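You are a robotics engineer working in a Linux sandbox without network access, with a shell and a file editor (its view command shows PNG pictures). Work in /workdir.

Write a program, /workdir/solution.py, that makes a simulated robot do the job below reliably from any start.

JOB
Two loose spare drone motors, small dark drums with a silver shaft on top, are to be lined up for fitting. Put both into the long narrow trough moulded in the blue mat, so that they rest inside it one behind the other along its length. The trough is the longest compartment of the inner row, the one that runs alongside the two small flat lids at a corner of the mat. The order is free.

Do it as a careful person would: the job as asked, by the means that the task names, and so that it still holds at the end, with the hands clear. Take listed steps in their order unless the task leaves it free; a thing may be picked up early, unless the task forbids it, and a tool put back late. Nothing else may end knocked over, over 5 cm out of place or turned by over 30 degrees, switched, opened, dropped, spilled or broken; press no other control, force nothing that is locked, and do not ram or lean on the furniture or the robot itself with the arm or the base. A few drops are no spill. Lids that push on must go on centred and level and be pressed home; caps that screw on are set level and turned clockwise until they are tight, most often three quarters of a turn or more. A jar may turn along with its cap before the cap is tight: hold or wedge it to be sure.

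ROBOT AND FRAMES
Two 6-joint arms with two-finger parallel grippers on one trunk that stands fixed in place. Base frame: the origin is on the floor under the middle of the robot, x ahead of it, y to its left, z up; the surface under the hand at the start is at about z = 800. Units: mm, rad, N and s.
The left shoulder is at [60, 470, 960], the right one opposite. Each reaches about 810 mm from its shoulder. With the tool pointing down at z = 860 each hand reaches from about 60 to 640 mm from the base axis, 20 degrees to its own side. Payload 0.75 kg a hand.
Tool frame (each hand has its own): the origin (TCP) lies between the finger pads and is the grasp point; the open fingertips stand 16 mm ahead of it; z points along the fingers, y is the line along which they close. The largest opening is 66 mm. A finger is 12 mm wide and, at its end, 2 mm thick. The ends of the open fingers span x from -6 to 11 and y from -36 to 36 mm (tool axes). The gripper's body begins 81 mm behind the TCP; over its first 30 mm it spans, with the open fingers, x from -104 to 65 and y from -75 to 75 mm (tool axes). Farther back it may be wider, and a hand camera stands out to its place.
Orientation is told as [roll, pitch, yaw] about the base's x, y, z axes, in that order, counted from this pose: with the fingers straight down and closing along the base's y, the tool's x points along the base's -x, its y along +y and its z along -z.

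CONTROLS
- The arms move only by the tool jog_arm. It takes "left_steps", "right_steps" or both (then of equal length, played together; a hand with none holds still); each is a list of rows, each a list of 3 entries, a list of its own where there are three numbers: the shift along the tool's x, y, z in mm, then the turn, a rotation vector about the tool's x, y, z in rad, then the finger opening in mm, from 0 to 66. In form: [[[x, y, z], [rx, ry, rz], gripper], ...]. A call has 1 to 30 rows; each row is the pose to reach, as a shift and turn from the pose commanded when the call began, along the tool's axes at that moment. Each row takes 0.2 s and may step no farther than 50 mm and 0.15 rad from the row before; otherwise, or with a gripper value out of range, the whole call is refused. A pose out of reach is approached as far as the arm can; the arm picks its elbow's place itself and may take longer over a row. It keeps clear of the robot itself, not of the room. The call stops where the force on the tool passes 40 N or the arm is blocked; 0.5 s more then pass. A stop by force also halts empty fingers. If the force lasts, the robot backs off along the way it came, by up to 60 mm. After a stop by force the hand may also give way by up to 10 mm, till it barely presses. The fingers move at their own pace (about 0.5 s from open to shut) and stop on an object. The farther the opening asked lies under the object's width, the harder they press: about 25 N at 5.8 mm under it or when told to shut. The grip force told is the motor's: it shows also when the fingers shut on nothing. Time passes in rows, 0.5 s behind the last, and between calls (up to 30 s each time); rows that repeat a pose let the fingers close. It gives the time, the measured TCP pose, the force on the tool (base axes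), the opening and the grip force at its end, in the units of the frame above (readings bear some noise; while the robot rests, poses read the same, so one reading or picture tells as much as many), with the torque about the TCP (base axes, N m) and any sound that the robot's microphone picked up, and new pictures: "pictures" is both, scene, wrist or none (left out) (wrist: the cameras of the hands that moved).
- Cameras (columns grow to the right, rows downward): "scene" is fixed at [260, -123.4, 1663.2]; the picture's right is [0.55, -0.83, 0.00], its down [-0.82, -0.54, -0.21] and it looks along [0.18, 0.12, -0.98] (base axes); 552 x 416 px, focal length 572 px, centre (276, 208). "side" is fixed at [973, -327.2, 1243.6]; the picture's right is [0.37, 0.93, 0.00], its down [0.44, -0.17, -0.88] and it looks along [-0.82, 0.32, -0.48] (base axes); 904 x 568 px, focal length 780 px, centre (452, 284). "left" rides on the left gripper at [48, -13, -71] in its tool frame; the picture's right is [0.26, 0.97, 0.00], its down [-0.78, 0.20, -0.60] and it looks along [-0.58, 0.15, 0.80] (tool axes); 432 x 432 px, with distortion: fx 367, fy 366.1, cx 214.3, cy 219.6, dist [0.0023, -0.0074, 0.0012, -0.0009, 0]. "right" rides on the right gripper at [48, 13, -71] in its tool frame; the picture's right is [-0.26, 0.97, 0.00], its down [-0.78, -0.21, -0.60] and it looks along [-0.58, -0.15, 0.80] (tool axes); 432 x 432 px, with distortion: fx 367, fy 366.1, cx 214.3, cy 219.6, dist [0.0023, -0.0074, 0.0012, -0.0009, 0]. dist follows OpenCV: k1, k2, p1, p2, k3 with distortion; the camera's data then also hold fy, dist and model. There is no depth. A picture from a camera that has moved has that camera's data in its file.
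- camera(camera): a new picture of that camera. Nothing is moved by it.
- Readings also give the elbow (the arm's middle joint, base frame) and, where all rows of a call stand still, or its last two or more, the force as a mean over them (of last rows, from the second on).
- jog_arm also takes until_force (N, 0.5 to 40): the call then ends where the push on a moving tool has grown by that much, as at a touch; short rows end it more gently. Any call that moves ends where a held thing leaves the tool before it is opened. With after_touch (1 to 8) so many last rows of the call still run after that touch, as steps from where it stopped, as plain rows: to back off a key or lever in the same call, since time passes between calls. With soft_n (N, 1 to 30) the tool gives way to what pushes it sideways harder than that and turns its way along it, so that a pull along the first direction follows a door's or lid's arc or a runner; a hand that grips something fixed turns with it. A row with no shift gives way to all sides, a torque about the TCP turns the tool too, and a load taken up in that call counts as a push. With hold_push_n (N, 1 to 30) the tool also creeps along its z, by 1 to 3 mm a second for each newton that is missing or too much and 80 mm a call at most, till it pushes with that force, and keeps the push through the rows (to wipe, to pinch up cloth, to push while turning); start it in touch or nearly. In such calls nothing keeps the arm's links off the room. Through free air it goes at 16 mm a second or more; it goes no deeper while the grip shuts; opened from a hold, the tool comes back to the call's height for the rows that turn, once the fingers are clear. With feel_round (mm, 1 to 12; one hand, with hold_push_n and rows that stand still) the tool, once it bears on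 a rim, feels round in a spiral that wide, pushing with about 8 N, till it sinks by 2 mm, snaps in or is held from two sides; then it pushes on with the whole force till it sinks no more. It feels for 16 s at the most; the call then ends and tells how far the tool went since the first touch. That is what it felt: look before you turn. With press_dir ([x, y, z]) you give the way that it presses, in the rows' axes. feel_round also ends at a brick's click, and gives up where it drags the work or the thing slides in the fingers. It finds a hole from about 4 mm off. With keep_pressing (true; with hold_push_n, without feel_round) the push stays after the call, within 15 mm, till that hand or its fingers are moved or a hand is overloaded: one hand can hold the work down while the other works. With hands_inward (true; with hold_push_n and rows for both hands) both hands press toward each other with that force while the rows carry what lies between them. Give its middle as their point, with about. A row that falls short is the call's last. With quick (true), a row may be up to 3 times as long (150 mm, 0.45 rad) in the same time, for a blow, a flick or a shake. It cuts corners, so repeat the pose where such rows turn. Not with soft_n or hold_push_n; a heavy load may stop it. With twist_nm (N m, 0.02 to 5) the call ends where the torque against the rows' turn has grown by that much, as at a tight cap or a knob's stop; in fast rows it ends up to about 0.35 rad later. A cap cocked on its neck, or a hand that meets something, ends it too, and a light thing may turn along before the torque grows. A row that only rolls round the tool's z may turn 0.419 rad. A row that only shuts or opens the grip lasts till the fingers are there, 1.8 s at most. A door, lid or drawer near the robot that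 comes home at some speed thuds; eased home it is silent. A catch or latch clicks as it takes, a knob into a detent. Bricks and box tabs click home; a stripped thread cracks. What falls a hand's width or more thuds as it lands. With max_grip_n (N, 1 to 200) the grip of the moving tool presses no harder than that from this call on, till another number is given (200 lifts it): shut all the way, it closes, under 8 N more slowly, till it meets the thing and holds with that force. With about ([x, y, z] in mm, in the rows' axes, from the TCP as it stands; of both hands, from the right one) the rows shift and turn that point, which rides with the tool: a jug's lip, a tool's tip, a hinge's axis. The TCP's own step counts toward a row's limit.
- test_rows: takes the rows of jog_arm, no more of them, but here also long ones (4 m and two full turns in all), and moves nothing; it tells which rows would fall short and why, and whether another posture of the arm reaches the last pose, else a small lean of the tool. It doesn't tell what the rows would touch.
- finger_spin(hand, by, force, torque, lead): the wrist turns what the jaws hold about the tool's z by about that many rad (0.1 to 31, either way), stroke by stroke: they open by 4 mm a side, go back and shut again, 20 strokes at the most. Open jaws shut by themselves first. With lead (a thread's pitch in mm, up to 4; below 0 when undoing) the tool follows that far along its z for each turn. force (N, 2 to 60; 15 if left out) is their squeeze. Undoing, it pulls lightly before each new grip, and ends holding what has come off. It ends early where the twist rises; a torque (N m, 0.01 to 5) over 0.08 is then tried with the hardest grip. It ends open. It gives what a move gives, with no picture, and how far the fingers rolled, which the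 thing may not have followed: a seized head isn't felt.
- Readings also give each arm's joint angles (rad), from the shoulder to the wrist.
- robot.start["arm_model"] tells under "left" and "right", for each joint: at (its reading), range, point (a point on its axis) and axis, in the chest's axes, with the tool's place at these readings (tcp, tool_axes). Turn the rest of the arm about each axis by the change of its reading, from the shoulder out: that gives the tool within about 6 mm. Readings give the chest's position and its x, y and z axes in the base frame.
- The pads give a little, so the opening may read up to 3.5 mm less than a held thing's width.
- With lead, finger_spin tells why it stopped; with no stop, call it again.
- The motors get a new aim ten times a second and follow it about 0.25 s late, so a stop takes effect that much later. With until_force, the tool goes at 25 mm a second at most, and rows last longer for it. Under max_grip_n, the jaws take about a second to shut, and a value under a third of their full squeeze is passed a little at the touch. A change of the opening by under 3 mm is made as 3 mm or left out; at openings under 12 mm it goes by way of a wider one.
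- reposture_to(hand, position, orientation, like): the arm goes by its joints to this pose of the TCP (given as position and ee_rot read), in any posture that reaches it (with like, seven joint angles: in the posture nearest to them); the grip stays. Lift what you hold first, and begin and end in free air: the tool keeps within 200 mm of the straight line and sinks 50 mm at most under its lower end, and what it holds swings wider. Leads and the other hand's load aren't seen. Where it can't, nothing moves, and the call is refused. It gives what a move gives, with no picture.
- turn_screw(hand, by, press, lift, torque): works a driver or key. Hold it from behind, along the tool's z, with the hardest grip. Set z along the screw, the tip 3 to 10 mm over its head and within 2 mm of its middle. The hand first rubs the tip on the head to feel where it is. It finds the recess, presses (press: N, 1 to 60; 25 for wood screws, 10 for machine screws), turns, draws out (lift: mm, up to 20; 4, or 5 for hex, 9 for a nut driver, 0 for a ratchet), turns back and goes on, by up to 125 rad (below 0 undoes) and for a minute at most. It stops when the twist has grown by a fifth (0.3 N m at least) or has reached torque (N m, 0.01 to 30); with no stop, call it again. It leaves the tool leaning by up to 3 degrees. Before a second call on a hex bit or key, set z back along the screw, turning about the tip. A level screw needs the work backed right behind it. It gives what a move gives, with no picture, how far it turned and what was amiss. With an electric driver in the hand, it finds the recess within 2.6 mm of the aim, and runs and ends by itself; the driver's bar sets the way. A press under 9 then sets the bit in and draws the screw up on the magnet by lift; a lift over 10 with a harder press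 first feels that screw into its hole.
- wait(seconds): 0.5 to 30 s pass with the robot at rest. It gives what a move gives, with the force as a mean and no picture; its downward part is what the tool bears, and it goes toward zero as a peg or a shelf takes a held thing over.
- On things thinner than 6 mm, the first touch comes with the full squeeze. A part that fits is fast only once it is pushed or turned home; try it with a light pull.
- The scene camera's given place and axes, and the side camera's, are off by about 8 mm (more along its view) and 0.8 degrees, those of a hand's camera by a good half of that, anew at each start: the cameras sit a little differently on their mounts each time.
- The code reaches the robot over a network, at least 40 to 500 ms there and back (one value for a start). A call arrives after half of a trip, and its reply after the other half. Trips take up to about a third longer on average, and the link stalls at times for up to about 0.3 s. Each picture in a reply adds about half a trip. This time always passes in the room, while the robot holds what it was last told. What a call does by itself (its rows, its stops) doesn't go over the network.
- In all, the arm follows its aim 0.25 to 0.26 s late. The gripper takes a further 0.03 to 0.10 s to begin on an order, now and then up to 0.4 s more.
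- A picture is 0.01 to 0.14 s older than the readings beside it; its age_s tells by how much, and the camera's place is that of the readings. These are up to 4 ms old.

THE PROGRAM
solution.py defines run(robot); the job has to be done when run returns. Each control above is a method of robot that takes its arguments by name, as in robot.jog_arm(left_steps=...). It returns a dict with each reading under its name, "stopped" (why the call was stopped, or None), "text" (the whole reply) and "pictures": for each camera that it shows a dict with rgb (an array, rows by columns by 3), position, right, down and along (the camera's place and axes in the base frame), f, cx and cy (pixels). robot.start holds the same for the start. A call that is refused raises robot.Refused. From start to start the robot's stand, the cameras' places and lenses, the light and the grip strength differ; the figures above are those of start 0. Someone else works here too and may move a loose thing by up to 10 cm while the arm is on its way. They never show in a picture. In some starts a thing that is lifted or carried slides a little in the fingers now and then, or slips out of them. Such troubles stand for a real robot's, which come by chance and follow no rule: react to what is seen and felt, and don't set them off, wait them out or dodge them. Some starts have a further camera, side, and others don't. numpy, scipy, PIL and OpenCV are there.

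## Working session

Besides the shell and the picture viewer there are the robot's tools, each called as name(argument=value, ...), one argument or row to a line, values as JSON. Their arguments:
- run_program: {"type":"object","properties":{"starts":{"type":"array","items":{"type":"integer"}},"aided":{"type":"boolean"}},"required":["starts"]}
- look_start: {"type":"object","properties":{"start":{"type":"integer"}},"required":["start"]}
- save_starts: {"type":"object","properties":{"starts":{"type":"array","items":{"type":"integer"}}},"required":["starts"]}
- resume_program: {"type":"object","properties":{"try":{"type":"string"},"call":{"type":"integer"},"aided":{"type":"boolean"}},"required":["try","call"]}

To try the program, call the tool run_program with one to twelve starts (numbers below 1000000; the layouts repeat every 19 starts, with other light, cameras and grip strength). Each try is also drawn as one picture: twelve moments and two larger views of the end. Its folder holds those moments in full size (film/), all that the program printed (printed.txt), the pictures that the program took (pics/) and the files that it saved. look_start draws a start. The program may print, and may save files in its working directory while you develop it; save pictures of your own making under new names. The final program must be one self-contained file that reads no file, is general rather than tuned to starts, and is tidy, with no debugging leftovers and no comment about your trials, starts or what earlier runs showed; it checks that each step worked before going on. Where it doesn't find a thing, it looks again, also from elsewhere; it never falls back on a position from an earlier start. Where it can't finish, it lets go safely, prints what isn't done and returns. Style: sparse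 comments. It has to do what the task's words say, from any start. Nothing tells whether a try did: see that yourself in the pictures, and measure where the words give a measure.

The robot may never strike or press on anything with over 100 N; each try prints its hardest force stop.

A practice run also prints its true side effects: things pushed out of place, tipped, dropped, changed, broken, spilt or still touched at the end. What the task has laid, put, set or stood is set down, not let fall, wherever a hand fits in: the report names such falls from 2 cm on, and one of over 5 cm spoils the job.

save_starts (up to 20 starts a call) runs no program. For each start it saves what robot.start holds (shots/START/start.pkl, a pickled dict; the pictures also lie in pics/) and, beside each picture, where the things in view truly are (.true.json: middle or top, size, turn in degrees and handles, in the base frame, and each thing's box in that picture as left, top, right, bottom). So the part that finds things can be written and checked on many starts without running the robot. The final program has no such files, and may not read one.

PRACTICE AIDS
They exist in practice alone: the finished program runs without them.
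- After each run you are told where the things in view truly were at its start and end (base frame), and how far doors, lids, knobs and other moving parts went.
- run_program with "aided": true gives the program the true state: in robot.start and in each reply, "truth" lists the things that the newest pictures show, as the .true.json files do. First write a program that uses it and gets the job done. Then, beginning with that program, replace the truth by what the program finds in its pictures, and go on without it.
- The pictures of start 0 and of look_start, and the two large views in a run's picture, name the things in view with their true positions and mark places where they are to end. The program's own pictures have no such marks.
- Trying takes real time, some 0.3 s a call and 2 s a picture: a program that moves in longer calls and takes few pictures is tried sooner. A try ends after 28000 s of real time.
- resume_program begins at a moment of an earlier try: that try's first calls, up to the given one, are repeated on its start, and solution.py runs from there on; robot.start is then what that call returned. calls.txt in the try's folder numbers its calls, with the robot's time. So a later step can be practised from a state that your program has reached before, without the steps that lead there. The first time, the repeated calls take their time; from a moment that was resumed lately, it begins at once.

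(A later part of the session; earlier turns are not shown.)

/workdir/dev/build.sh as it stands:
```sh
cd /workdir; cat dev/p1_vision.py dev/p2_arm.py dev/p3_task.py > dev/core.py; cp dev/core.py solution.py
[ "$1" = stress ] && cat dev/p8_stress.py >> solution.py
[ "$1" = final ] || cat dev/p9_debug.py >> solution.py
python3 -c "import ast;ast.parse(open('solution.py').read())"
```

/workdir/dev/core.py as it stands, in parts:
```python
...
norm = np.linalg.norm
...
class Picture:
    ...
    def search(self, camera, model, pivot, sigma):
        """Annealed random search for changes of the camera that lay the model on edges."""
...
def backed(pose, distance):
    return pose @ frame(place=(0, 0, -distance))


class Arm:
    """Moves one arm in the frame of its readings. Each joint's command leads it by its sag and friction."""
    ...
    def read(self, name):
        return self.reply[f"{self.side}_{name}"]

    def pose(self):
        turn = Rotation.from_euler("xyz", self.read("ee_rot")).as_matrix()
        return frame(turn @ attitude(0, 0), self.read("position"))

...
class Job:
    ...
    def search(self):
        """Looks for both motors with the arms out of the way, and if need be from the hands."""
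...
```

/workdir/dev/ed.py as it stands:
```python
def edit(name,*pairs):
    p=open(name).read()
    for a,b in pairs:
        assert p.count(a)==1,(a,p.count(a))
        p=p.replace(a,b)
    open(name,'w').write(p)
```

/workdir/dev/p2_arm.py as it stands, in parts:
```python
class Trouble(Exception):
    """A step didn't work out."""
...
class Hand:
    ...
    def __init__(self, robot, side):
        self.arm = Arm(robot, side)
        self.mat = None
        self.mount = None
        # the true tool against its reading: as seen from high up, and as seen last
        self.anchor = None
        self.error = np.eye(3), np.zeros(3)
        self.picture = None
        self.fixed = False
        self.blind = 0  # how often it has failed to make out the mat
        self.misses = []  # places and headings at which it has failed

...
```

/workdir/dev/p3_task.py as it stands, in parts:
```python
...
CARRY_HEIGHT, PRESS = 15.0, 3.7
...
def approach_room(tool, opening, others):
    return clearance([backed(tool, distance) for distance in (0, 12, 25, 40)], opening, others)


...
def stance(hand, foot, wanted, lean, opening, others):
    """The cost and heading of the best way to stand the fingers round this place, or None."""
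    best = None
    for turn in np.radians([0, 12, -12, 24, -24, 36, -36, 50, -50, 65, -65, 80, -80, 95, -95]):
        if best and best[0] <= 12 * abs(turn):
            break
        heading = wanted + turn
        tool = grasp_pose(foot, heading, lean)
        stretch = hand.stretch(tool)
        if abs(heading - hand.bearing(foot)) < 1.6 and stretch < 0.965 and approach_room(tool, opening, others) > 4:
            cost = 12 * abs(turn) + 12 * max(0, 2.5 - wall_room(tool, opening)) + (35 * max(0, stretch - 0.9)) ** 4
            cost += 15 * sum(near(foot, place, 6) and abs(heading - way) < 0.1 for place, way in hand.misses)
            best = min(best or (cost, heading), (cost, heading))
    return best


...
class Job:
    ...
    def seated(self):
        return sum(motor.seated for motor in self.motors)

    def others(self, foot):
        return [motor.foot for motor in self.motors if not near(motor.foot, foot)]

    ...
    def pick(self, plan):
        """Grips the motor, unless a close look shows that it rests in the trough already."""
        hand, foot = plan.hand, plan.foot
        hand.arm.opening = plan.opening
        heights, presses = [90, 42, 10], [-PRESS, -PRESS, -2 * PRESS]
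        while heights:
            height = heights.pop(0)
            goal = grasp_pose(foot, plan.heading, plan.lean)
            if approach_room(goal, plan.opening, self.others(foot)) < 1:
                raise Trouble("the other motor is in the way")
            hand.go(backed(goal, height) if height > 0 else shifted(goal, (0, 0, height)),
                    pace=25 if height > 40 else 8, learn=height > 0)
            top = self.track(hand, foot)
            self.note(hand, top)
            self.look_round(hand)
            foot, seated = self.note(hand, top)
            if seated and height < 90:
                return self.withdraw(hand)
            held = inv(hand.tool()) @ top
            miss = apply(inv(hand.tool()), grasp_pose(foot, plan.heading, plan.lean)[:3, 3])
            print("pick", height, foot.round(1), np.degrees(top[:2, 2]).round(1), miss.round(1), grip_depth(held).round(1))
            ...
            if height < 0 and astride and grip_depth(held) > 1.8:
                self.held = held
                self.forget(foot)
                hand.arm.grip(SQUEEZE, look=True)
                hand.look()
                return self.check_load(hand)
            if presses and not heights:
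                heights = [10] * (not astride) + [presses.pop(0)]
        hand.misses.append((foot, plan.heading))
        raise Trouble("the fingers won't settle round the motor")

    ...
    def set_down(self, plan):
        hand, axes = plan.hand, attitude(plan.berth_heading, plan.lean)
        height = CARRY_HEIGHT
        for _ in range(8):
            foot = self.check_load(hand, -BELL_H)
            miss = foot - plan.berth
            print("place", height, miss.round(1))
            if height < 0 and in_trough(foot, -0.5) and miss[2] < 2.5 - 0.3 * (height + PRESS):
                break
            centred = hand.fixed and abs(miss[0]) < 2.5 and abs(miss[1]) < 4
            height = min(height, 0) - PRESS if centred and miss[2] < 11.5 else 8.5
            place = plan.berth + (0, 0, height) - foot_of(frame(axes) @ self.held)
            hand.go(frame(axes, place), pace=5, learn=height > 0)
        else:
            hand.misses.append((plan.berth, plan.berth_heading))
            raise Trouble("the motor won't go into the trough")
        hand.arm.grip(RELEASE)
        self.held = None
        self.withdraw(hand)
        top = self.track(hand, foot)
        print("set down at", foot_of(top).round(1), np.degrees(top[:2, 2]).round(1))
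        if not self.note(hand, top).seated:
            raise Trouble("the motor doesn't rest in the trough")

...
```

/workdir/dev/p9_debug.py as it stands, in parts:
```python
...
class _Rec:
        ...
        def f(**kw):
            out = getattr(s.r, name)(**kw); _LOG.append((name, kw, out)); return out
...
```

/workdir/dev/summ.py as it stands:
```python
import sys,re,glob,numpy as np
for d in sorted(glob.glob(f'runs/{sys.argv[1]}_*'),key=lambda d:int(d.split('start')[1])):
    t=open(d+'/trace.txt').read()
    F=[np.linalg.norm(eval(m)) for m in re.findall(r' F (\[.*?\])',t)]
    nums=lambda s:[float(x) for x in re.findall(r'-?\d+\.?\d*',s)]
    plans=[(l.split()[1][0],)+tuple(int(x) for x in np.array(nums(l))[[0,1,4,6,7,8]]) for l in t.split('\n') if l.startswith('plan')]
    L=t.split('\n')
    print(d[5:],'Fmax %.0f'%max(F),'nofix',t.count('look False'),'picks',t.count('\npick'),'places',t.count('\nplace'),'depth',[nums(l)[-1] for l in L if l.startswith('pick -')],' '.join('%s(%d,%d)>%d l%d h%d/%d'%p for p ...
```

run_program(
  starts=[13,14,15,16,17,18],
)

```text
start 13: the program ran to its end; ended at 111 s after 45 calls; force stops 0; side effects: none; picture: runs/011_start13/film.png
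truly, at the start (base frame, mm): spare motor middle [440.0, 10.0, 804.0], turned -90.0 degrees; long mat tray top [536.0, -42.0, 802.0], turned -90.0 degrees; spare motor middle [460.0, -60.0, 804.0], turned -90.0 degrees; spare motor's bell middle [440.0, 10.0, 813.0], turned to -0.0 degrees (shut 0.0, open 360.0); silicone work mat middle [447.0, -175.0, 803.0], turned -90.0 degrees; spare motor's bell middle [460.0, -60.0, 813.0], turned to -0.0 degrees (shut 0.0, open 360.0); outer screw box lid middle [579.0, 11.0, 807.0], turned to -0.0 degrees (shut 0.0, open 150.0); inner screw box lid middle [579.0, -65.0, 807.0], turned to -0.0 degrees (shut 0.0, open 150.0); battery pack middle [665.0, 60.0, 824.0], turned -90.0 degrees; black wire of the yellow pack middle [668.0, 135.0, 817.0]; plug of the yellow pack middle [665.0, 187.0, 809.0], turned 0.0 degrees; red wire of the yellow pack middle [677.0, 135.0, 817.0]; plug of the red pack middle [660.0, -23.0, 809.0], turned 0.0 degrees; battery pack middle [660.0, -150.0, 824.0], turned -90.0 degrees; pitch stick middle [714.0, 236.0, 863.0], turned to 0.0 degrees (shut -25.0, open 25.0); black wire of the red pack middle [663.0, -75.0, 817.0]
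truly, at the end (base frame, mm): spare motor middle [535.0, -41.0, 804.0], turned -90.0 degrees; long mat tray top [537.0, -42.0, 802.0], turned -90.0 degrees; spare motor middle [538.0, -101.0, 804.0], turned -94.0 degrees; silicone work mat middle [448.0, -175.0, 803.0], turned -90.0 degrees; brass insert middle [645.0, -430.0, 822.0], slid to 0.0 (shut 0.0, open 5.0); printed camera mount middle [645.0, -430.0, 812.0], turned -90.0 degrees; circuit board middle [650.0, -360.0, 806.0], turned -90.0 degrees; circuit board middle [650.0, -310.0, 806.0], turned -82.0 degrees; spare motor's bell middle [538.0, -101.0, 813.0], turned to -22.6 degrees (shut 0.0, open 360.0); nut driver middle [650.0, 479.0, 815.0], turned 175.0 degrees; throttle stick middle [703.0, 324.0, 861.0], turned to -25.0 degrees (shut -25.0, open 25.0)
truly, parts that move: spare motor's bell turns from 0 (shut) to 360 (open) degrees: -0 at the start, -0 to -0 on the way, 0 at the end; spare motor's bell turns from 0 (shut) to 360 (open) degrees: -0 at the start, -0 to -0 on the way, -0 at the end; outer screw box lid turns from 0 (shut) to 150 (open) degrees: -0 at the start, -0 to -0 on the way, -0 at the end; inner screw box lid turns from 0 (shut) to 150 (open) degrees: -0 at the start, -0 to -0 on the way, -0 at the end; pitch stick turns from -25 (shut) to 25 (open) degrees: 0 at the start, 0 to 0 on the way, 0 at the end; throttle stick turns from -25 (shut) to 25 (open) degrees: -25 at the start, -25 to -25 on the way, -25 at the end; spare motor's bell turns from 0 (shut) to 360 (open) degrees: -0.1 at the start, -0.1 to -0.1 on the way, -0.1 at the end; spare motor's bell turns from 0 (shut) to 360 (open) degrees: -1.6 at the start, -1.6 to -1.6 on the way, -1.6 at the end
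Trouble: EMULATED drop 31 before the end.
Both motors rest in the trough.

start 14: the program ran to its end; ended at 237 s after 86 calls; force stops 0; side effects: none; picture: runs/011_start14/film.png
truly, at the start (base frame, mm): spare motor middle [440.0, 60.0, 804.0], turned -90.0 degrees; long mat tray top [537.0, 8.0, 802.0], turned -90.0 degrees; spare motor middle [460.0, -10.0, 804.0], turned -90.0 degrees; spare motor's bell middle [440.0, 60.0, 813.0], turned to -0.0 degrees (shut 0.0, open 360.0); spare motor's bell middle [460.0, -10.0, 813.0], turned to -0.0 degrees (shut 0.0, open 360.0); outer screw box lid middle [579.0, 61.0, 807.0], turned to -0.0 degrees (shut 0.0, open 150.0); silicone work mat middle [448.0, -125.0, 803.0], turned -90.0 degrees; inner screw box lid middle [579.0, -14.0, 807.0], turned to -0.0 degrees (shut 0.0, open 150.0); battery pack middle [665.0, 110.0, 824.0], turned -90.0 degrees; black wire of the yellow pack middle [668.0, 185.0, 817.0]; plug of the red pack middle [660.0, 27.0, 809.0], turned 0.0 degrees; red wire of the yellow pack middle [677.0, 185.0, 817.0]; plug of the yellow pack middle [665.0, 237.0, 809.0], turned 0.0 degrees; black wire of the red pack middle [663.0, -25.0, 817.0]; red wire of the red pack middle [672.0, -25.0, 817.0]; pitch stick middle [714.0, 286.0, 863.0], turned to 0.0 degrees (shut -25.0, open 25.0)
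truly, at the end (base frame, mm): spare motor middle [539.0, 67.0, 804.0], turned -35.0 degrees; long mat tray top [537.0, 8.0, 802.0], turned -90.0 degrees; spare motor middle [539.0, -50.0, 804.0], turned -89.0 degrees; silicone work mat middle [448.0, -125.0, 803.0], turned -90.0 degrees; brass insert middle [645.0, -380.0, 822.0], slid to 0.0 (shut 0.0, open 5.0); printed camera mount middle [645.0, -380.0, 812.0], turned -90.0 degrees; circuit board middle [650.0, -310.0, 806.0], turned -90.0 degrees; circuit board middle [650.0, -260.0, 806.0], turned -82.0 degrees; throttle stick middle [703.0, 374.0, 861.0], turned to -25.0 degrees (shut -25.0, open 25.0); spare motor's bell middle [539.0, 67.0, 813.0], turned to 3.3 degrees (shut 0.0, open 360.0)
truly, parts that move: spare motor's bell turns from 0 (shut) to 360 (open) degrees: -0 at the start, -0 to -0 on the way, 0 at the end; spare motor's bell turns from 0 (shut) to 360 (open) degrees: -0 at the start, -0 to -0 on the way, -0 at the end; outer screw box lid turns from 0 (shut) to 150 (open) degrees: -0 at the start, -0 to -0 on the way, -0 at the end; inner screw box lid turns from 0 (shut) to 150 (open) degrees: -0 at the start, -0 to -0 on the way, -0 at the end; pitch stick turns from -25 (shut) to 25 (open) degrees: 0 at the start, 0 to 0 on the way, 0 at the end; throttle stick turns from -25 (shut) to 25 (open) degrees: -25 at the start, -25 to -25 on the way, -25 at the end; spare motor's bell turns from 0 (shut) to 360 (open) degrees: -0 at the start, -0 to -0 on the way, -0 at the end; spare motor's bell turns from 0 (shut) to 360 (open) degrees: -0 at the start, -0 to -0 on the way, -0 at the end
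Trouble: EMULATED drop 5 before the end.
Trouble: EMULATED drop 32 before the end.
Trouble: EMULATED drop 16 before the end.
Trouble: EMULATED drop 31 before the end.
Both motors rest in the trough.

start 15: the program ran to its end; ended at 174 s after 62 calls; force stops 0; side effects: none; picture: runs/011_start15/film.png
truly, at the start (base frame, mm): spare motor middle [440.0, 10.0, 804.0], turned -90.0 degrees; long mat tray top [537.0, -42.0, 802.0], turned -90.0 degrees; spare motor middle [460.0, -60.0, 804.0], turned -90.0 degrees; silicone work mat middle [448.0, -175.0, 803.0], turned -90.0 degrees; spare motor's bell middle [460.0, -60.0, 813.0], turned to -0.0 degrees (shut 0.0, open 360.0); spare motor's bell middle [440.0, 10.0, 813.0], turned to -0.0 degrees (shut 0.0, open 360.0); inner screw box lid middle [579.0, -64.0, 807.0], turned to -0.0 degrees (shut 0.0, open 150.0); outer screw box lid middle [579.0, 11.0, 807.0], turned to -0.0 degrees (shut 0.0, open 150.0); battery pack middle [660.0, -150.0, 824.0], turned -90.0 degrees; black wire of the red pack middle [663.0, -75.0, 817.0]; red wire of the red pack middle [672.0, -75.0, 817.0]; plug of the red pack middle [660.0, -23.0, 809.0], turned 0.0 degrees; circuit board middle [650.0, -310.0, 806.0], turned -82.0 degrees; battery pack middle [665.0, 60.0, 824.0], turned -90.0 degrees; circuit board middle [650.0, -360.0, 806.0], turned -90.0 degrees; battery pack middle [740.0, -120.0, 824.0], turned -90.0 degrees
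truly, at the end (base frame, mm): spare motor middle [536.0, -42.0, 804.0], turned -158.0 degrees; long mat tray top [537.0, -41.0, 802.0], turned -90.0 degrees; spare motor middle [537.0, -100.0, 804.0], turned -82.0 degrees; silicone work mat middle [448.0, -174.0, 803.0], turned -90.0 degrees; brass insert middle [645.0, -430.0, 822.0], slid to 0.0 (shut 0.0, open 5.0); printed camera mount middle [645.0, -430.0, 812.0], turned -90.0 degrees; circuit board middle [650.0, -360.0, 806.0], turned -90.0 degrees; circuit board middle [650.0, -310.0, 806.0], turned -82.0 degrees; spare motor's bell middle [537.0, -100.0, 813.0], turned to -7.9 degrees (shut 0.0, open 360.0); nut driver middle [650.0, 479.0, 815.0], turned 175.0 degrees; throttle stick middle [703.0, 324.0, 861.0], turned to -25.0 degrees (shut -25.0, open 25.0)
truly, parts that move: spare motor's bell turns from 0 (shut) to 360 (open) degrees: -0 at the start, -0 to -0 on the way, -0 at the end; spare motor's bell turns from 0 (shut) to 360 (open) degrees: -0 at the start, -0 to -0 on the way, 0 at the end; inner screw box lid turns from 0 (shut) to 150 (open) degrees: -0 at the start, -0 to -0 on the way, -0 at the end; outer screw box lid turns from 0 (shut) to 150 (open) degrees: -0 at the start, -0 to -0 on the way, -0 at the end; throttle stick turns from -25 (shut) to 25 (open) degrees: -25 at the start, -25 to -25 on the way, -25 at the end; spare motor's bell turns from 0 (shut) to 360 (open) degrees: 0 at the start, 0 to 0 on the way, 0 at the end; spare motor's bell turns from 0 (shut) to 360 (open) degrees: 0 at the start, 0 to 0 on the way, 0 at the end; spare motor's bell turns from 0 (shut) to 360 (open) degrees: 0 at the start, 0 to 0 on the way, 0 at the end
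Trouble: the motor isn't where it was.
Trouble: EMULATED drop 37 before the end.
Trouble: EMULATED drop 15 before the end.
Both motors rest in the trough.

start 16: the program ran to its end; ended at 200 s after 80 calls; force stops 0; side effects: none; picture: runs/011_start16/film.png
truly, at the start (base frame, mm): spare motor middle [440.0, 60.0, 804.0], turned -90.0 degrees; long mat tray top [537.0, 8.0, 802.0], turned -90.0 degrees; spare motor middle [460.0, -10.0, 804.0], turned -90.0 degrees; silicone work mat middle [448.0, -125.0, 803.0], turned -90.0 degrees; spare motor's bell middle [460.0, -10.0, 813.0], turned to -0.0 degrees (shut 0.0, open 360.0); spare motor's bell middle [440.0, 60.0, 813.0], turned to -0.0 degrees (shut 0.0, open 360.0); inner screw box lid middle [579.0, -14.0, 807.0], turned to -0.0 degrees (shut 0.0, open 150.0); outer screw box lid middle [579.0, 61.0, 807.0], turned to -0.0 degrees (shut 0.0, open 150.0); battery pack middle [660.0, -100.0, 824.0], turned -90.0 degrees; black wire of the red pack middle [663.0, -25.0, 817.0]; red wire of the red pack middle [672.0, -25.0, 817.0]; circuit board middle [650.0, -260.0, 806.0], turned -82.0 degrees; plug of the red pack middle [660.0, 27.0, 809.0], turned 0.0 degrees; battery pack middle [665.0, 110.0, 824.0], turned -90.0 degrees; circuit board middle [650.0, -310.0, 806.0], turned -90.0 degrees; black wire of the yellow pack middle [668.0, 185.0, 817.0]
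truly, at the end (base frame, mm): spare motor middle [537.0, 67.0, 804.0], turned -94.0 degrees; long mat tray top [537.0, 8.0, 802.0], turned -90.0 degrees; spare motor middle [537.0, -49.0, 804.0], turned -73.0 degrees; silicone work mat middle [448.0, -125.0, 803.0], turned -90.0 degrees; brass insert middle [645.0, -380.0, 822.0], slid to 0.0 (shut 0.0, open 5.0); printed camera mount middle [645.0, -380.0, 812.0], turned -90.0 degrees; circuit board middle [650.0, -310.0, 806.0], turned -90.0 degrees; circuit board middle [650.0, -260.0, 806.0], turned -82.0 degrees; throttle stick middle [703.0, 374.0, 861.0], turned to -25.0 degrees (shut -25.0, open 25.0); spare motor's bell middle [537.0, 67.0, 813.0], turned to 4.5 degrees (shut 0.0, open 360.0); nut driver middle [650.0, 529.0, 815.0], turned 175.0 degrees; plug of the yellow pack middle [665.0, 237.0, 809.0], turned 0.0 degrees
truly, parts that move: spare motor's bell turns from 0 (shut) to 360 (open) degrees: -0 at the start, -0 to -0 on the way, -0 at the end; spare motor's bell turns from 0 (shut) to 360 (open) degrees: -0 at the start, -0 to -0 on the way, 0 at the end; inner screw box lid turns from 0 (shut) to 150 (open) degrees: -0 at the start, -0 to -0 on the way, -0 at the end; outer screw box lid turns from 0 (shut) to 150 (open) degrees: -0 at the start, -0 to -0 on the way, -0 at the end; brass insert slides from 0 (shut) to 5 (open) mm: 0 at the start, 0 to 0 on the way, 0 at the end; spare motor's bell turns from 0 (shut) to 360 (open) degrees: -0 at the start, -0 to 4.5 on the way, 4.5 at the end; throttle stick turns from -25 (shut) to 25 (open) degrees: -25 at the start, -25 to -25 on the way, -25 at the end; spare motor's bell turns from 0 (shut) to 360 (open) degrees: -0 at the start,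 -0 to -0 on the way, -0 at the end
Trouble: the motor isn't where it was.
Trouble: EMULATED drop 27 before the end.
Trouble: EMULATED drop 27 before the end.
Trouble: EMULATED drop 44 before the end.
Trouble: EMULATED drop 21 before the end.
Both motors rest in the trough.

start 17: the program ran to its end; ended at 231 s after 80 calls; force stops 0; side effects: none; picture: runs/011_start17/film.png
truly, at the start (base frame, mm): spare motor middle [440.0, 10.0, 804.0], turned -90.0 degrees; long mat tray top [537.0, -42.0, 802.0], turned -90.0 degrees; spare motor middle [460.0, -60.0, 804.0], turned -90.0 degrees; spare motor's bell middle [440.0, 10.0, 813.0], turned to -0.0 degrees (shut 0.0, open 360.0); spare motor's bell middle [460.0, -60.0, 813.0], turned to -0.0 degrees (shut 0.0, open 360.0); outer screw box lid middle [579.0, 11.0, 807.0], turned to -0.0 degrees (shut 0.0, open 150.0); silicone work mat middle [448.0, -175.0, 803.0], turned -90.0 degrees; plug of the yellow pack middle [665.0, 187.0, 809.0], turned 0.0 degrees; black wire of the yellow pack middle [668.0, 135.0, 817.0]; red wire of the yellow pack middle [677.0, 135.0, 817.0]; battery pack middle [665.0, 60.0, 824.0], turned -90.0 degrees; inner screw box lid middle [579.0, -64.0, 807.0], turned to -0.0 degrees (shut 0.0, open 150.0); pitch stick middle [714.0, 236.0, 863.0], turned to 0.0 degrees (shut -25.0, open 25.0); pitch gimbal middle [714.0, 236.0, 839.0], turned to -0.0 degrees (shut -25.0, open 25.0); throttle stick middle [703.0, 324.0, 861.0], turned to -25.0 degrees (shut -25.0, open 25.0); radio transmitter middle [723.0, 280.0, 825.0], turned -90.0 degrees
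truly, at the end (base frame, mm): spare motor middle [534.0, -40.0, 804.0], turned -94.0 degrees; long mat tray top [537.0, -42.0, 802.0], turned -90.0 degrees; spare motor middle [542.0, -98.0, 804.0], turned -160.0 degrees; silicone work mat middle [448.0, -175.0, 803.0], turned -90.0 degrees; brass insert middle [645.0, -430.0, 822.0], slid to 0.0 (shut 0.0, open 5.0); printed camera mount middle [645.0, -430.0, 812.0], turned -90.0 degrees; circuit board middle [650.0, -360.0, 806.0], turned -90.0 degrees; circuit board middle [650.0, -310.0, 806.0], turned -82.0 degrees; spare motor's bell middle [542.0, -98.0, 813.0], turned to -36.0 degrees (shut 0.0, open 360.0); nut driver middle [650.0, 479.0, 815.0], turned 175.0 degrees; throttle stick middle [703.0, 324.0, 861.0], turned to -25.0 degrees (shut -25.0, open 25.0)
truly, parts that move: spare motor's bell turns from 0 (shut) to 360 (open) degrees: -0 at the start, -0 to -0 on the way, -0 at the end; spare motor's bell turns from 0 (shut) to 360 (open) degrees: -0 at the start, -0 to -0 on the way, 0 at the end; outer screw box lid turns from 0 (shut) to 150 (open) degrees: -0 at the start, -0 to -0 on the way, -0 at the end; inner screw box lid turns from 0 (shut) to 150 (open) degrees: -0 at the start, -0 to -0 on the way, -0 at the end; pitch stick turns from -25 (shut) to 25 (open) degrees: 0 at the start, 0 to 0 on the way, 0 at the end; pitch gimbal turns from -25 (shut) to 25 (open) degrees: -0 at the start, -0 to -0 on the way, -0 at the end; throttle stick turns from -25 (shut) to 25 (open) degrees: -25 at the start, -25 to -25 on the way, -25 at the end; spare motor's bell turns from 0 (shut) to 360 (open) degrees: 0.4 at the start, 0.4 to 0.4 on the way, 0.4 at the end
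Trouble: EMULATED drop 37 before the end.
Trouble: EMULATED drop 43 before the end.
Trouble: EMULATED drop 3 before the end.
Trouble: EMULATED drop 1 before the end.
Both motors rest in the trough.

start 18: the program ran to its end; ended at 196 s after 75 calls; force stops 0; side effects: none; picture: runs/011_start18/film.png
truly, at the start (base frame, mm): spare motor middle [440.0, 60.0, 804.0], turned -90.0 degrees; long mat tray top [537.0, 8.0, 802.0], turned -90.0 degrees; spare motor middle [460.0, -10.0, 804.0], turned -90.0 degrees; silicone work mat middle [448.0, -125.0, 803.0], turned -90.0 degrees; spare motor's bell middle [460.0, -10.0, 813.0], turned to -0.0 degrees (shut 0.0, open 360.0); spare motor's bell middle [440.0, 60.0, 813.0], turned to -0.0 degrees (shut 0.0, open 360.0); inner screw box lid middle [579.0, -14.0, 807.0], turned to -0.0 degrees (shut 0.0, open 150.0); outer screw box lid middle [579.0, 61.0, 807.0], turned to -0.0 degrees (shut 0.0, open 150.0); battery pack middle [660.0, -100.0, 824.0], turned -90.0 degrees; black wire of the red pack middle [663.0, -25.0, 817.0]; circuit board middle [650.0, -260.0, 806.0], turned -82.0 degrees; red wire of the red pack middle [672.0, -25.0, 817.0]; plug of the red pack middle [660.0, 27.0, 809.0], turned 0.0 degrees; circuit board middle [650.0, -310.0, 806.0], turned -90.0 degrees; battery pack middle [665.0, 110.0, 824.0], turned -90.0 degrees; black wire of the yellow pack middle [668.0, 185.0, 817.0]
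truly, at the end (base frame, mm): spare motor middle [539.0, 69.0, 804.0], turned -97.0 degrees; long mat tray top [537.0, 8.0, 802.0], turned -90.0 degrees; spare motor middle [537.0, -51.0, 804.0], turned -94.0 degrees; silicone work mat middle [448.0, -125.0, 803.0], turned -90.0 degrees; brass insert middle [645.0, -380.0, 822.0], slid to 0.0 (shut 0.0, open 5.0); printed camera mount middle [645.0, -380.0, 812.0], turned -90.0 degrees; circuit board middle [650.0, -310.0, 806.0], turned -90.0 degrees; circuit board middle [650.0, -260.0, 806.0], turned -82.0 degrees; spare motor's bell middle [539.0, 69.0, 813.0], turned to -3.3 degrees (shut 0.0, open 360.0); plug of the yellow pack middle [665.0, 237.0, 809.0], turned 0.0 degrees
truly, parts that move: spare motor's bell turns from 0 (shut) to 360 (open) degrees: -0 at the start, -0 to -0 on the way, -0 at the end; spare motor's bell turns from 0 (shut) to 360 (open) degrees: -0 at the start, -0 to -0 on the way, -0 at the end; inner screw box lid turns from 0 (shut) to 150 (open) degrees: -0 at the start, -0 to -0 on the way, -0 at the end; outer screw box lid turns from 0 (shut) to 150 (open) degrees: -0 at the start, -0 to -0 on the way, -0 at the end; brass insert slides from 0 (shut) to 5 (open) mm: 0 at the start, 0 to 0 on the way, 0 at the end; throttle stick turns from -25 (shut) to 25 (open) degrees: -25 at the start, -25 to -25 on the way, -25 at the end; spare motor's bell turns from 0 (shut) to 360 (open) degrees: -0 at the start, -0 to -0 on the way, -0 at the end; spare motor's bell turns from 0 (shut) to 360 (open) degrees: 0.9 at the start, 0.9 to 0.9 on the way, 0.9 at the end
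Trouble: the motor isn't where it was.
Trouble: EMULATED drop 19 before the end.
Trouble: EMULATED drop 11 before the end.
Trouble: EMULATED drop 29 before the end.
Both motors rest in the trough.
```

```bash
cd /workdir && python3 dev/summ.py 011; for s in 14 17; do echo == $s; grep -E "^(loose|plan|pick -|pick 10|Tro|set|place)" runs/011_start$s/trace.txt | cut -c1-120; done
```

```text
011_start13 Fmax 31 nofix 0 picks 12 places 6 depth [3.3, 3.5, 3.1] r(14,115)>73 l16 h12/12 r(48,91)>73 l16 h12/12 r(-6,185)>132 l22 h12/12
011_start14 Fmax 38 nofix 0 picks 24 places 6 depth [2.9, 2.4, 3.1, 6.3, 4.2, 4.3] l(-6,184)>194 l22 h-12/-12 r(14,115)>73 l25 h12/12 r(46,94)>73 l25 h12/12 l(62,193)>194 l22 h-62/-12 r(56,88)>73 l25 h12/12 r(56,90)>73 l25 h12/12
011_start15 Fmax 31 nofix 0 picks 17 places 6 depth [3.1, 3.0, 2.8, 4.1] r(12,115)>73 l16 h12/12 r(-68,123)>73 l16 h12/12 r(38,91)>73 l16 h12/12 r(-6,184)>132 l22 h12/12 r(59,147)>132 l25 h77/12
011_start16 Fmax 30 nofix 0 picks 26 places 5 depth [3.3, 3.2, 3.3, 3.4, 3.7, 5.4] r(12,115)>73 l22 h12/12 r(36,51)>73 l22 h12/12 r(51,57)>73 l22 h0/12 r(50,59)>73 l22 h0/12 r(50,61)>73 l22 h0/12 l(-8,185)>194 l16 h-12/-12 r(54,64)>73 l22 h0/12
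011_start17 Fmax 30 nofix 0 picks 24 places 9 depth [3.3, 3.8, 3.8, 6.7, 2.9, 5.1] r(14,116)>73 l16 h12/12 r(46,95)>73 l16 h12/12 r(45,95)>73 l16 h12/12 r(72,71)>73 l16 h77/12 r(-8,185)>132 l25 h12/12 r(85,132)>132 l28 h12/12
011_start18 Fmax 29 nofix 0 picks 21 places 6 depth [3.0, 3.3, 2.9, 3.1, 5.2] l(-8,184)>194 l22 h-12/-12 l(-68,177)>194 l22 h-12/-12 l(46,190)>194 l22 h-12/-12 r(12,115)>73 l25 h12/12 r(44,95)>73 l25 h12/12 l(56,189)>194 l22 h0/-12
== 14
loose [Motor(foot=array([ -5.5, 184. ,   2. ]), seated=False), Motor(foot=array([ 14.5, 115. ,   2. ]), seated=False)]
plan left [ -6. 184.   2.] [ 89.25 194.     2.  ] [ 22. -12. -12.] 46.0
pick 10 [ -5.6 185.8   1.4] [0.2 0.2] [-1.1  0.3  9.5] -5.3
pick -3.7 [ -5.2 186.6   1.2] [0.3 0.3] [-0.8  1.9  0.5] 2.9
Trouble: EMULATED drop 5 before the end.
loose [Motor(foot=array([ 62.5, 193. ,   2. ]), seated=False), Motor(foot=array([ 14.5, 115. ,   2. ]), seated=False)]
plan right [ 14. 115.   2.] [89.25 73.    2.  ] [25. 12. 12.] 46.0
pick 10 [ 14.1 114.9   1.6] [0.  0.3] [-0.9  0.6 10.1] -5.7
pick -3.7 [ 14.1 114.7   1.7] [-0.1  0.3] [-1.  -1.6  1.2] 2.4
Trouble: EMULATED drop 32 before the end.
loose [Motor(foot=array([ 62.5, 193. ,   2. ]), seated=False), Motor(foot=array([45.5, 94. ,  2. ]), seated=False)]
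plan right [46. 94.  2.] [89.25 73.    2.  ] [25. 12. 12.] 46.0
pick 10 [45.2 94.   2.3] [0.3 0.2] [-0.4 -0.1  9.7] -5.5
pick -3.7 [45.4 94.   2.1] [0.3 0.1] [-0.1 -1.   0.1] 3.1
Trouble: EMULATED drop 16 before the end.
loose [Motor(foot=array([55.5, 88. ,  2. ]), seated=False), Motor(foot=array([ 62.5, 193. ,   2. ]), seated=False)]
plan left [ 62. 193.   2.] [ 89.25 194.     2.  ] [ 22. -62. -12.] 46.0
pick 10 [ 65.7 194.6   3.5] [-17.    0.6] [-0.9  1.   9.5] -2.5
pick -3.7 [ 66.5 192.4   2.3] [-17.2   0.5] [ 0.6 -0.   0.2] 6.3
place 15.0 [-3.7 -2.  18. ]
place 8.5 [-0.8 -0.8  7.6]
place -3.7 [ 1.8 -1.8  1.2]
set down at [ 91.  191.7   2.5] [-0.6  0.7]
plan right [56. 88.  2.] [89.25 73.    2.  ] [25. 12. 12.] 46.0
pick 10 [57.1 87.4  1.9] [-10.3   0.1] [-0.5 -1.2  9.8] -4.2
pick -3.7 [57.6 87.3  1.6] [-10.5  -0.1] [-1.4 -1.5  1.3] 4.2
Trouble: EMULATED drop 31 before the end.
loose [Motor(foot=array([55.5, 90. ,  2. ]), seated=False), Motor(foot=array([ 91.5, 192. ,   2. ]), seated=True)]
plan right [56. 90.  2.] [89.25 73.    2.  ] [25. 12. 12.] 46.0
pick 10 [57.8 89.7  2.5] [-7.7  0.6] [-1.8 -0.5  9.4] -3.7
pick -3.7 [58.  89.6  1.7] [-10.7  -0.1] [-1.6 -0.6  1.3] 4.3
place 15.0 [ 0.4 -1.8 13.7]
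place 8.5 [-0.9  1.7  8.9]
place -3.7 [ 1.8  2.2 -0.3]
set down at [90.8 75.   2.6] [0.  0.5]
loose [Motor(foot=array([91.5, 76. ,  2. ]), seated=True), Motor(foot=array([ 91.5, 191. ,   2. ]), seated=True)]
== 17
loose [Motor(foot=array([ -7.5, 185. ,   2. ]), seated=False), Motor(foot=array([ 13.5, 116. ,   2. ]), seated=False)]
plan right [ 14. 116.   2.] [89.25 73.    2.  ] [16. 12. 12.] 46.0
pick 10 [ 13.2 115.3   2.1] [-0.2  0.2] [1.2 0.4 9.6] -6.5
pick -3.7 [ 13.  115.2   2.4] [-0.  -0.1] [ 0.5 -0.5 -0.4] 3.3
Trouble: EMULATED drop 37 before the end.
loose [Motor(foot=array([ -7.5, 185. ,   2. ]), seated=False), Motor(foot=array([45.5, 95. ,  2. ]), seated=False)]
plan right [46. 95.  2.] [89.25 73.    2.  ] [16. 12. 12.] 46.0
pick 10 [45.4 93.9  2.5] [ 0.  -0.2] [ 0.3 -0.1 11.2] -7.8
pick -3.7 [45.4 93.9  2.4] [ 0.3 -0.4] [-0.2 -1.8 -0.7] 3.8
Trouble: EMULATED drop 43 before the end.
plan right [45. 95.  2.] [89.25 73.    2.  ] [16. 12. 12.] 46.0
pick 10 [44.6 94.8  2.4] [-0.1 -0.4] [0.7 0.3 9.1] -5.9
pick -3.7 [44.7 95.   2.2] [ 0.  -0.3] [-0.  -0.6 -0.7] 3.8
Trouble: EMULATED drop 3 before the end.
plan right [72. 71.  2.] [89.25 73.    2.  ] [16. 77. 12.] 46.0
pick 10 [71.1 71.3  2.7] [17.9  1.1] [ 0.2 -0.2  8.6] -0.6
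pick -3.7 [71.5 72.1  2.4] [17.6  1. ] [-0.9 -1.2  1. ] 6.7
place 15.0 [-6.1  2.9 16.9]
place 8.5 [-1.5  0.6  5.9]
place -3.7 [-0.   1.8  4. ]
place -7.4 [2.5 2.8 4.1]
place -11.100000000000001 [4.  3.2 4. ]
set down at [93.6 76.5  3.8] [-0.5  0.9]
plan right [ -8. 185.   2.] [ 89.25 132.     2.  ] [25. 12. 12.] 46.0
pick 10 [ -6.7 185.5   1.9] [0.4 0.5] [-0.1  0.6  9.7] -5.6
pick -3.7 [ -5.5 186.4   1.4] [0.4 0.3] [-0.  -0.2  0.2] 2.9
Trouble: EMULATED drop 1 before the end.
plan right [ 85. 132.   2.] [ 89.25 132.     2.  ] [28. 12. 12.] 46.0
pick 10 [ 83.  130.9   3. ] [ 9.8 -0.2] [ 0.2  0.1 10.2] -3.0
pick -3.7 [ 83.3 130.9   2.7] [ 9.9 -0.3] [ 0.6 -0.4 -0.3] 5.1
place 15.0 [-0.5 -0.2 13.6]
place 8.5 [ 0.1  1.7 11.5]
place 8.5 [ 0.5 -2.4  9.9]
place -3.7 [-1.1  1.5 -0.5]
set down at [ 87.1 134.9   1.9] [-0.7  0.1]
loose [Motor(foot=array([93.5, 78. ,  2. ]), seated=True), Motor(foot=array([ 86.5, 136. ,   2. ]), seated=True)]
```

```bash
cd /workdir && python3 - <<'EOF'
import re,numpy as np
for s in (14,):
    L=open(f'runs/011_start{s}/trace.txt').read().split('\n')
    for i,l in enumerate(L):
        m=re.search(r' F (\[.*?\])',l)
        if m and np.linalg.norm(eval(m[1]))>30: print(l[:150]); print(L[i+1][:150]); print(L[i+2][:100])
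EOF
cat > dev/t22.py <<'EOF'
import sys; sys.path.insert(0,'dev')
from core import *; from dbg import *
class R: pass
rows=[]
for run in sorted(glob.glob('runs/01[01]_*')):
    LOG,LOOKS=pickle.load(open(f'{run}/log.pkl','rb'))
    r=R(); r.start=LOG[0][2]; arms={s:Arm(r,s) for s in ('left','right')}
    for c,(n,kw,out) in enumerate(LOG):
        if n!='jog_arm': continue
        s='left' if 'left_steps' in kw else 'right'; a=arms[s]; a.reply=out
        st=norm(backed(a.pose(),a.hand_length)[:3,3]-a.shoulder)/a.span
        rows.append((st,norm(out[s+'_ft_force']),run,c))
for lo in np.arange(0.88,0.98,0.01):
    F=[(f,run[5:],c) for s,f,run,c in rows if lo<=s<lo+0.01]
    if F: print(round(lo,2),len(F),np.percentile([f[0] for f in F],[50,90]),max(F))
EOF
python3 dev/t22.py
```

```text
   #62 t175.9 right by [  4.7  -0.2 -12.4] miss [-1.7  1.1  3.7] F [-25.5, -24.5, 6.9] gap 47.5 1.9
      look True offset [-10.7  18.1   0.8] twist [-1.2 -2.8 -1.3] tool [53.5 87.9 19.3] sag [1, -17, 4, -5, -5, 1]
pick -3.7 [57.6 87.3  1.6] [-10.5  -0.1] [-1.4 -1.5  1.3] 4.2
   #75 t211.6 right by [  5.6   0.7 -11.4] miss [-1.8  0.4  3.6] F [-26.6, -25.6, 8.1] gap 46.6 2.6
      look True offset [-11.1  18.2   0.7] twist [-1.2 -2.7 -1.3] tool [54.  89.4 19.3] sag [1, -15, 0, -10, -2, 5]
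pick -3.7 [58.  89.6  1.7] [-10.7  -0.1] [-1.6 -0.6  1.3] 4.3
0.88 42 [20.  22.6] (np.float64(26.87247662572246), '011_start18', 24)
0.89 60 [20.5 24. ] (np.float64(26.310454196003533), '011_start14', 47)
0.9 50 [21.5 26. ] (np.float64(27.07674278786132), '011_start15', 36)
0.91 95 [21.1 26.9] (np.float64(36.02929363726133), '011_start14', 62)
0.92 48 [23.4 28.3] (np.float64(37.79589924846345), '011_start14', 75)
0.93 87 [22.9 28.5] (np.float64(30.56599417653547), '011_start15', 46)
0.94 46 [17.1 30.2] (np.float64(31.043356777255905), '011_start15', 44)
0.95 1 [5.3 5.3] (np.float64(5.31224999411737), '010_start5', 22)
```

```bash
cd /workdir && python3 - <<'EOF'
import sys; sys.path.insert(0,'dev')
from ed import edit
edit('dev/p2_arm.py',("self.misses = []  # places and headings at which it has failed","self.tried = []  # places and headings that it avoids using again"))
edit('dev/p3_task.py',
("for place, way in hand.misses)","for place, way in hand.tried)"),
("""        hand.misses.append((foot, plan.heading))
        raise Trouble("the fingers won't""","""        raise Trouble("the fingers won't"""),
("""            if approach_room(goal, plan.opening, self.others(foot)) < 1:
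                raise Trouble("the other motor is in the way")
""","""            if approach_room(goal, plan.opening, self.others(foot)) < 1:
                raise Trouble("the other motor is in the way")
            if height < 0:
                hand.tried.append((foot, plan.heading))
"""),
("hand.misses.append((plan.berth","hand.tried.append((plan.berth"),
("miss[2] < 2.5 - 0.3 * (height + PRESS)","miss[2] < 3 - 0.6 * (height + PRESS)"),
)
EOF
cat > dev/p8_outer.py <<'EOF'


_plans0, _pick0, _N = plans, Job.pick, []
def plans(hand, foot, berth, others):
    for cost, plan in _plans0(hand, foot, berth, others):
        yield cost + 100 * (not _N and foot[1] < 150), plan
def _pick(s, plan):
    _N.append(1)
    return _pick0(s, plan)
Job.pick = _pick
_search0 = Job.search
def _search(s):
    _search0(s)
    if _N and s.seated() < 2: print('EXP', [m.foot[:2].tolist() for m in s.motors])
Job.search = _search
EOF
sed -i 's|^\[ "$1" = stress \].*|[ -f dev/p8_$1.py ] \&\& cat dev/p8_$1.py >> solution.py|' dev/build.sh; sh dev/build.sh outer; tail -c 600 dev/build.sh
```

```text
cd /workdir; cat dev/p1_vision.py dev/p2_arm.py dev/p3_task.py > dev/core.py; cp dev/core.py solution.py
[ -f dev/p8_$1.py ] && cat dev/p8_$1.py >> solution.py
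[ "$1" = final ] || cat dev/p9_debug.py >> solution.py
python3 -c "import ast;ast.parse(open('solution.py').read())"
```

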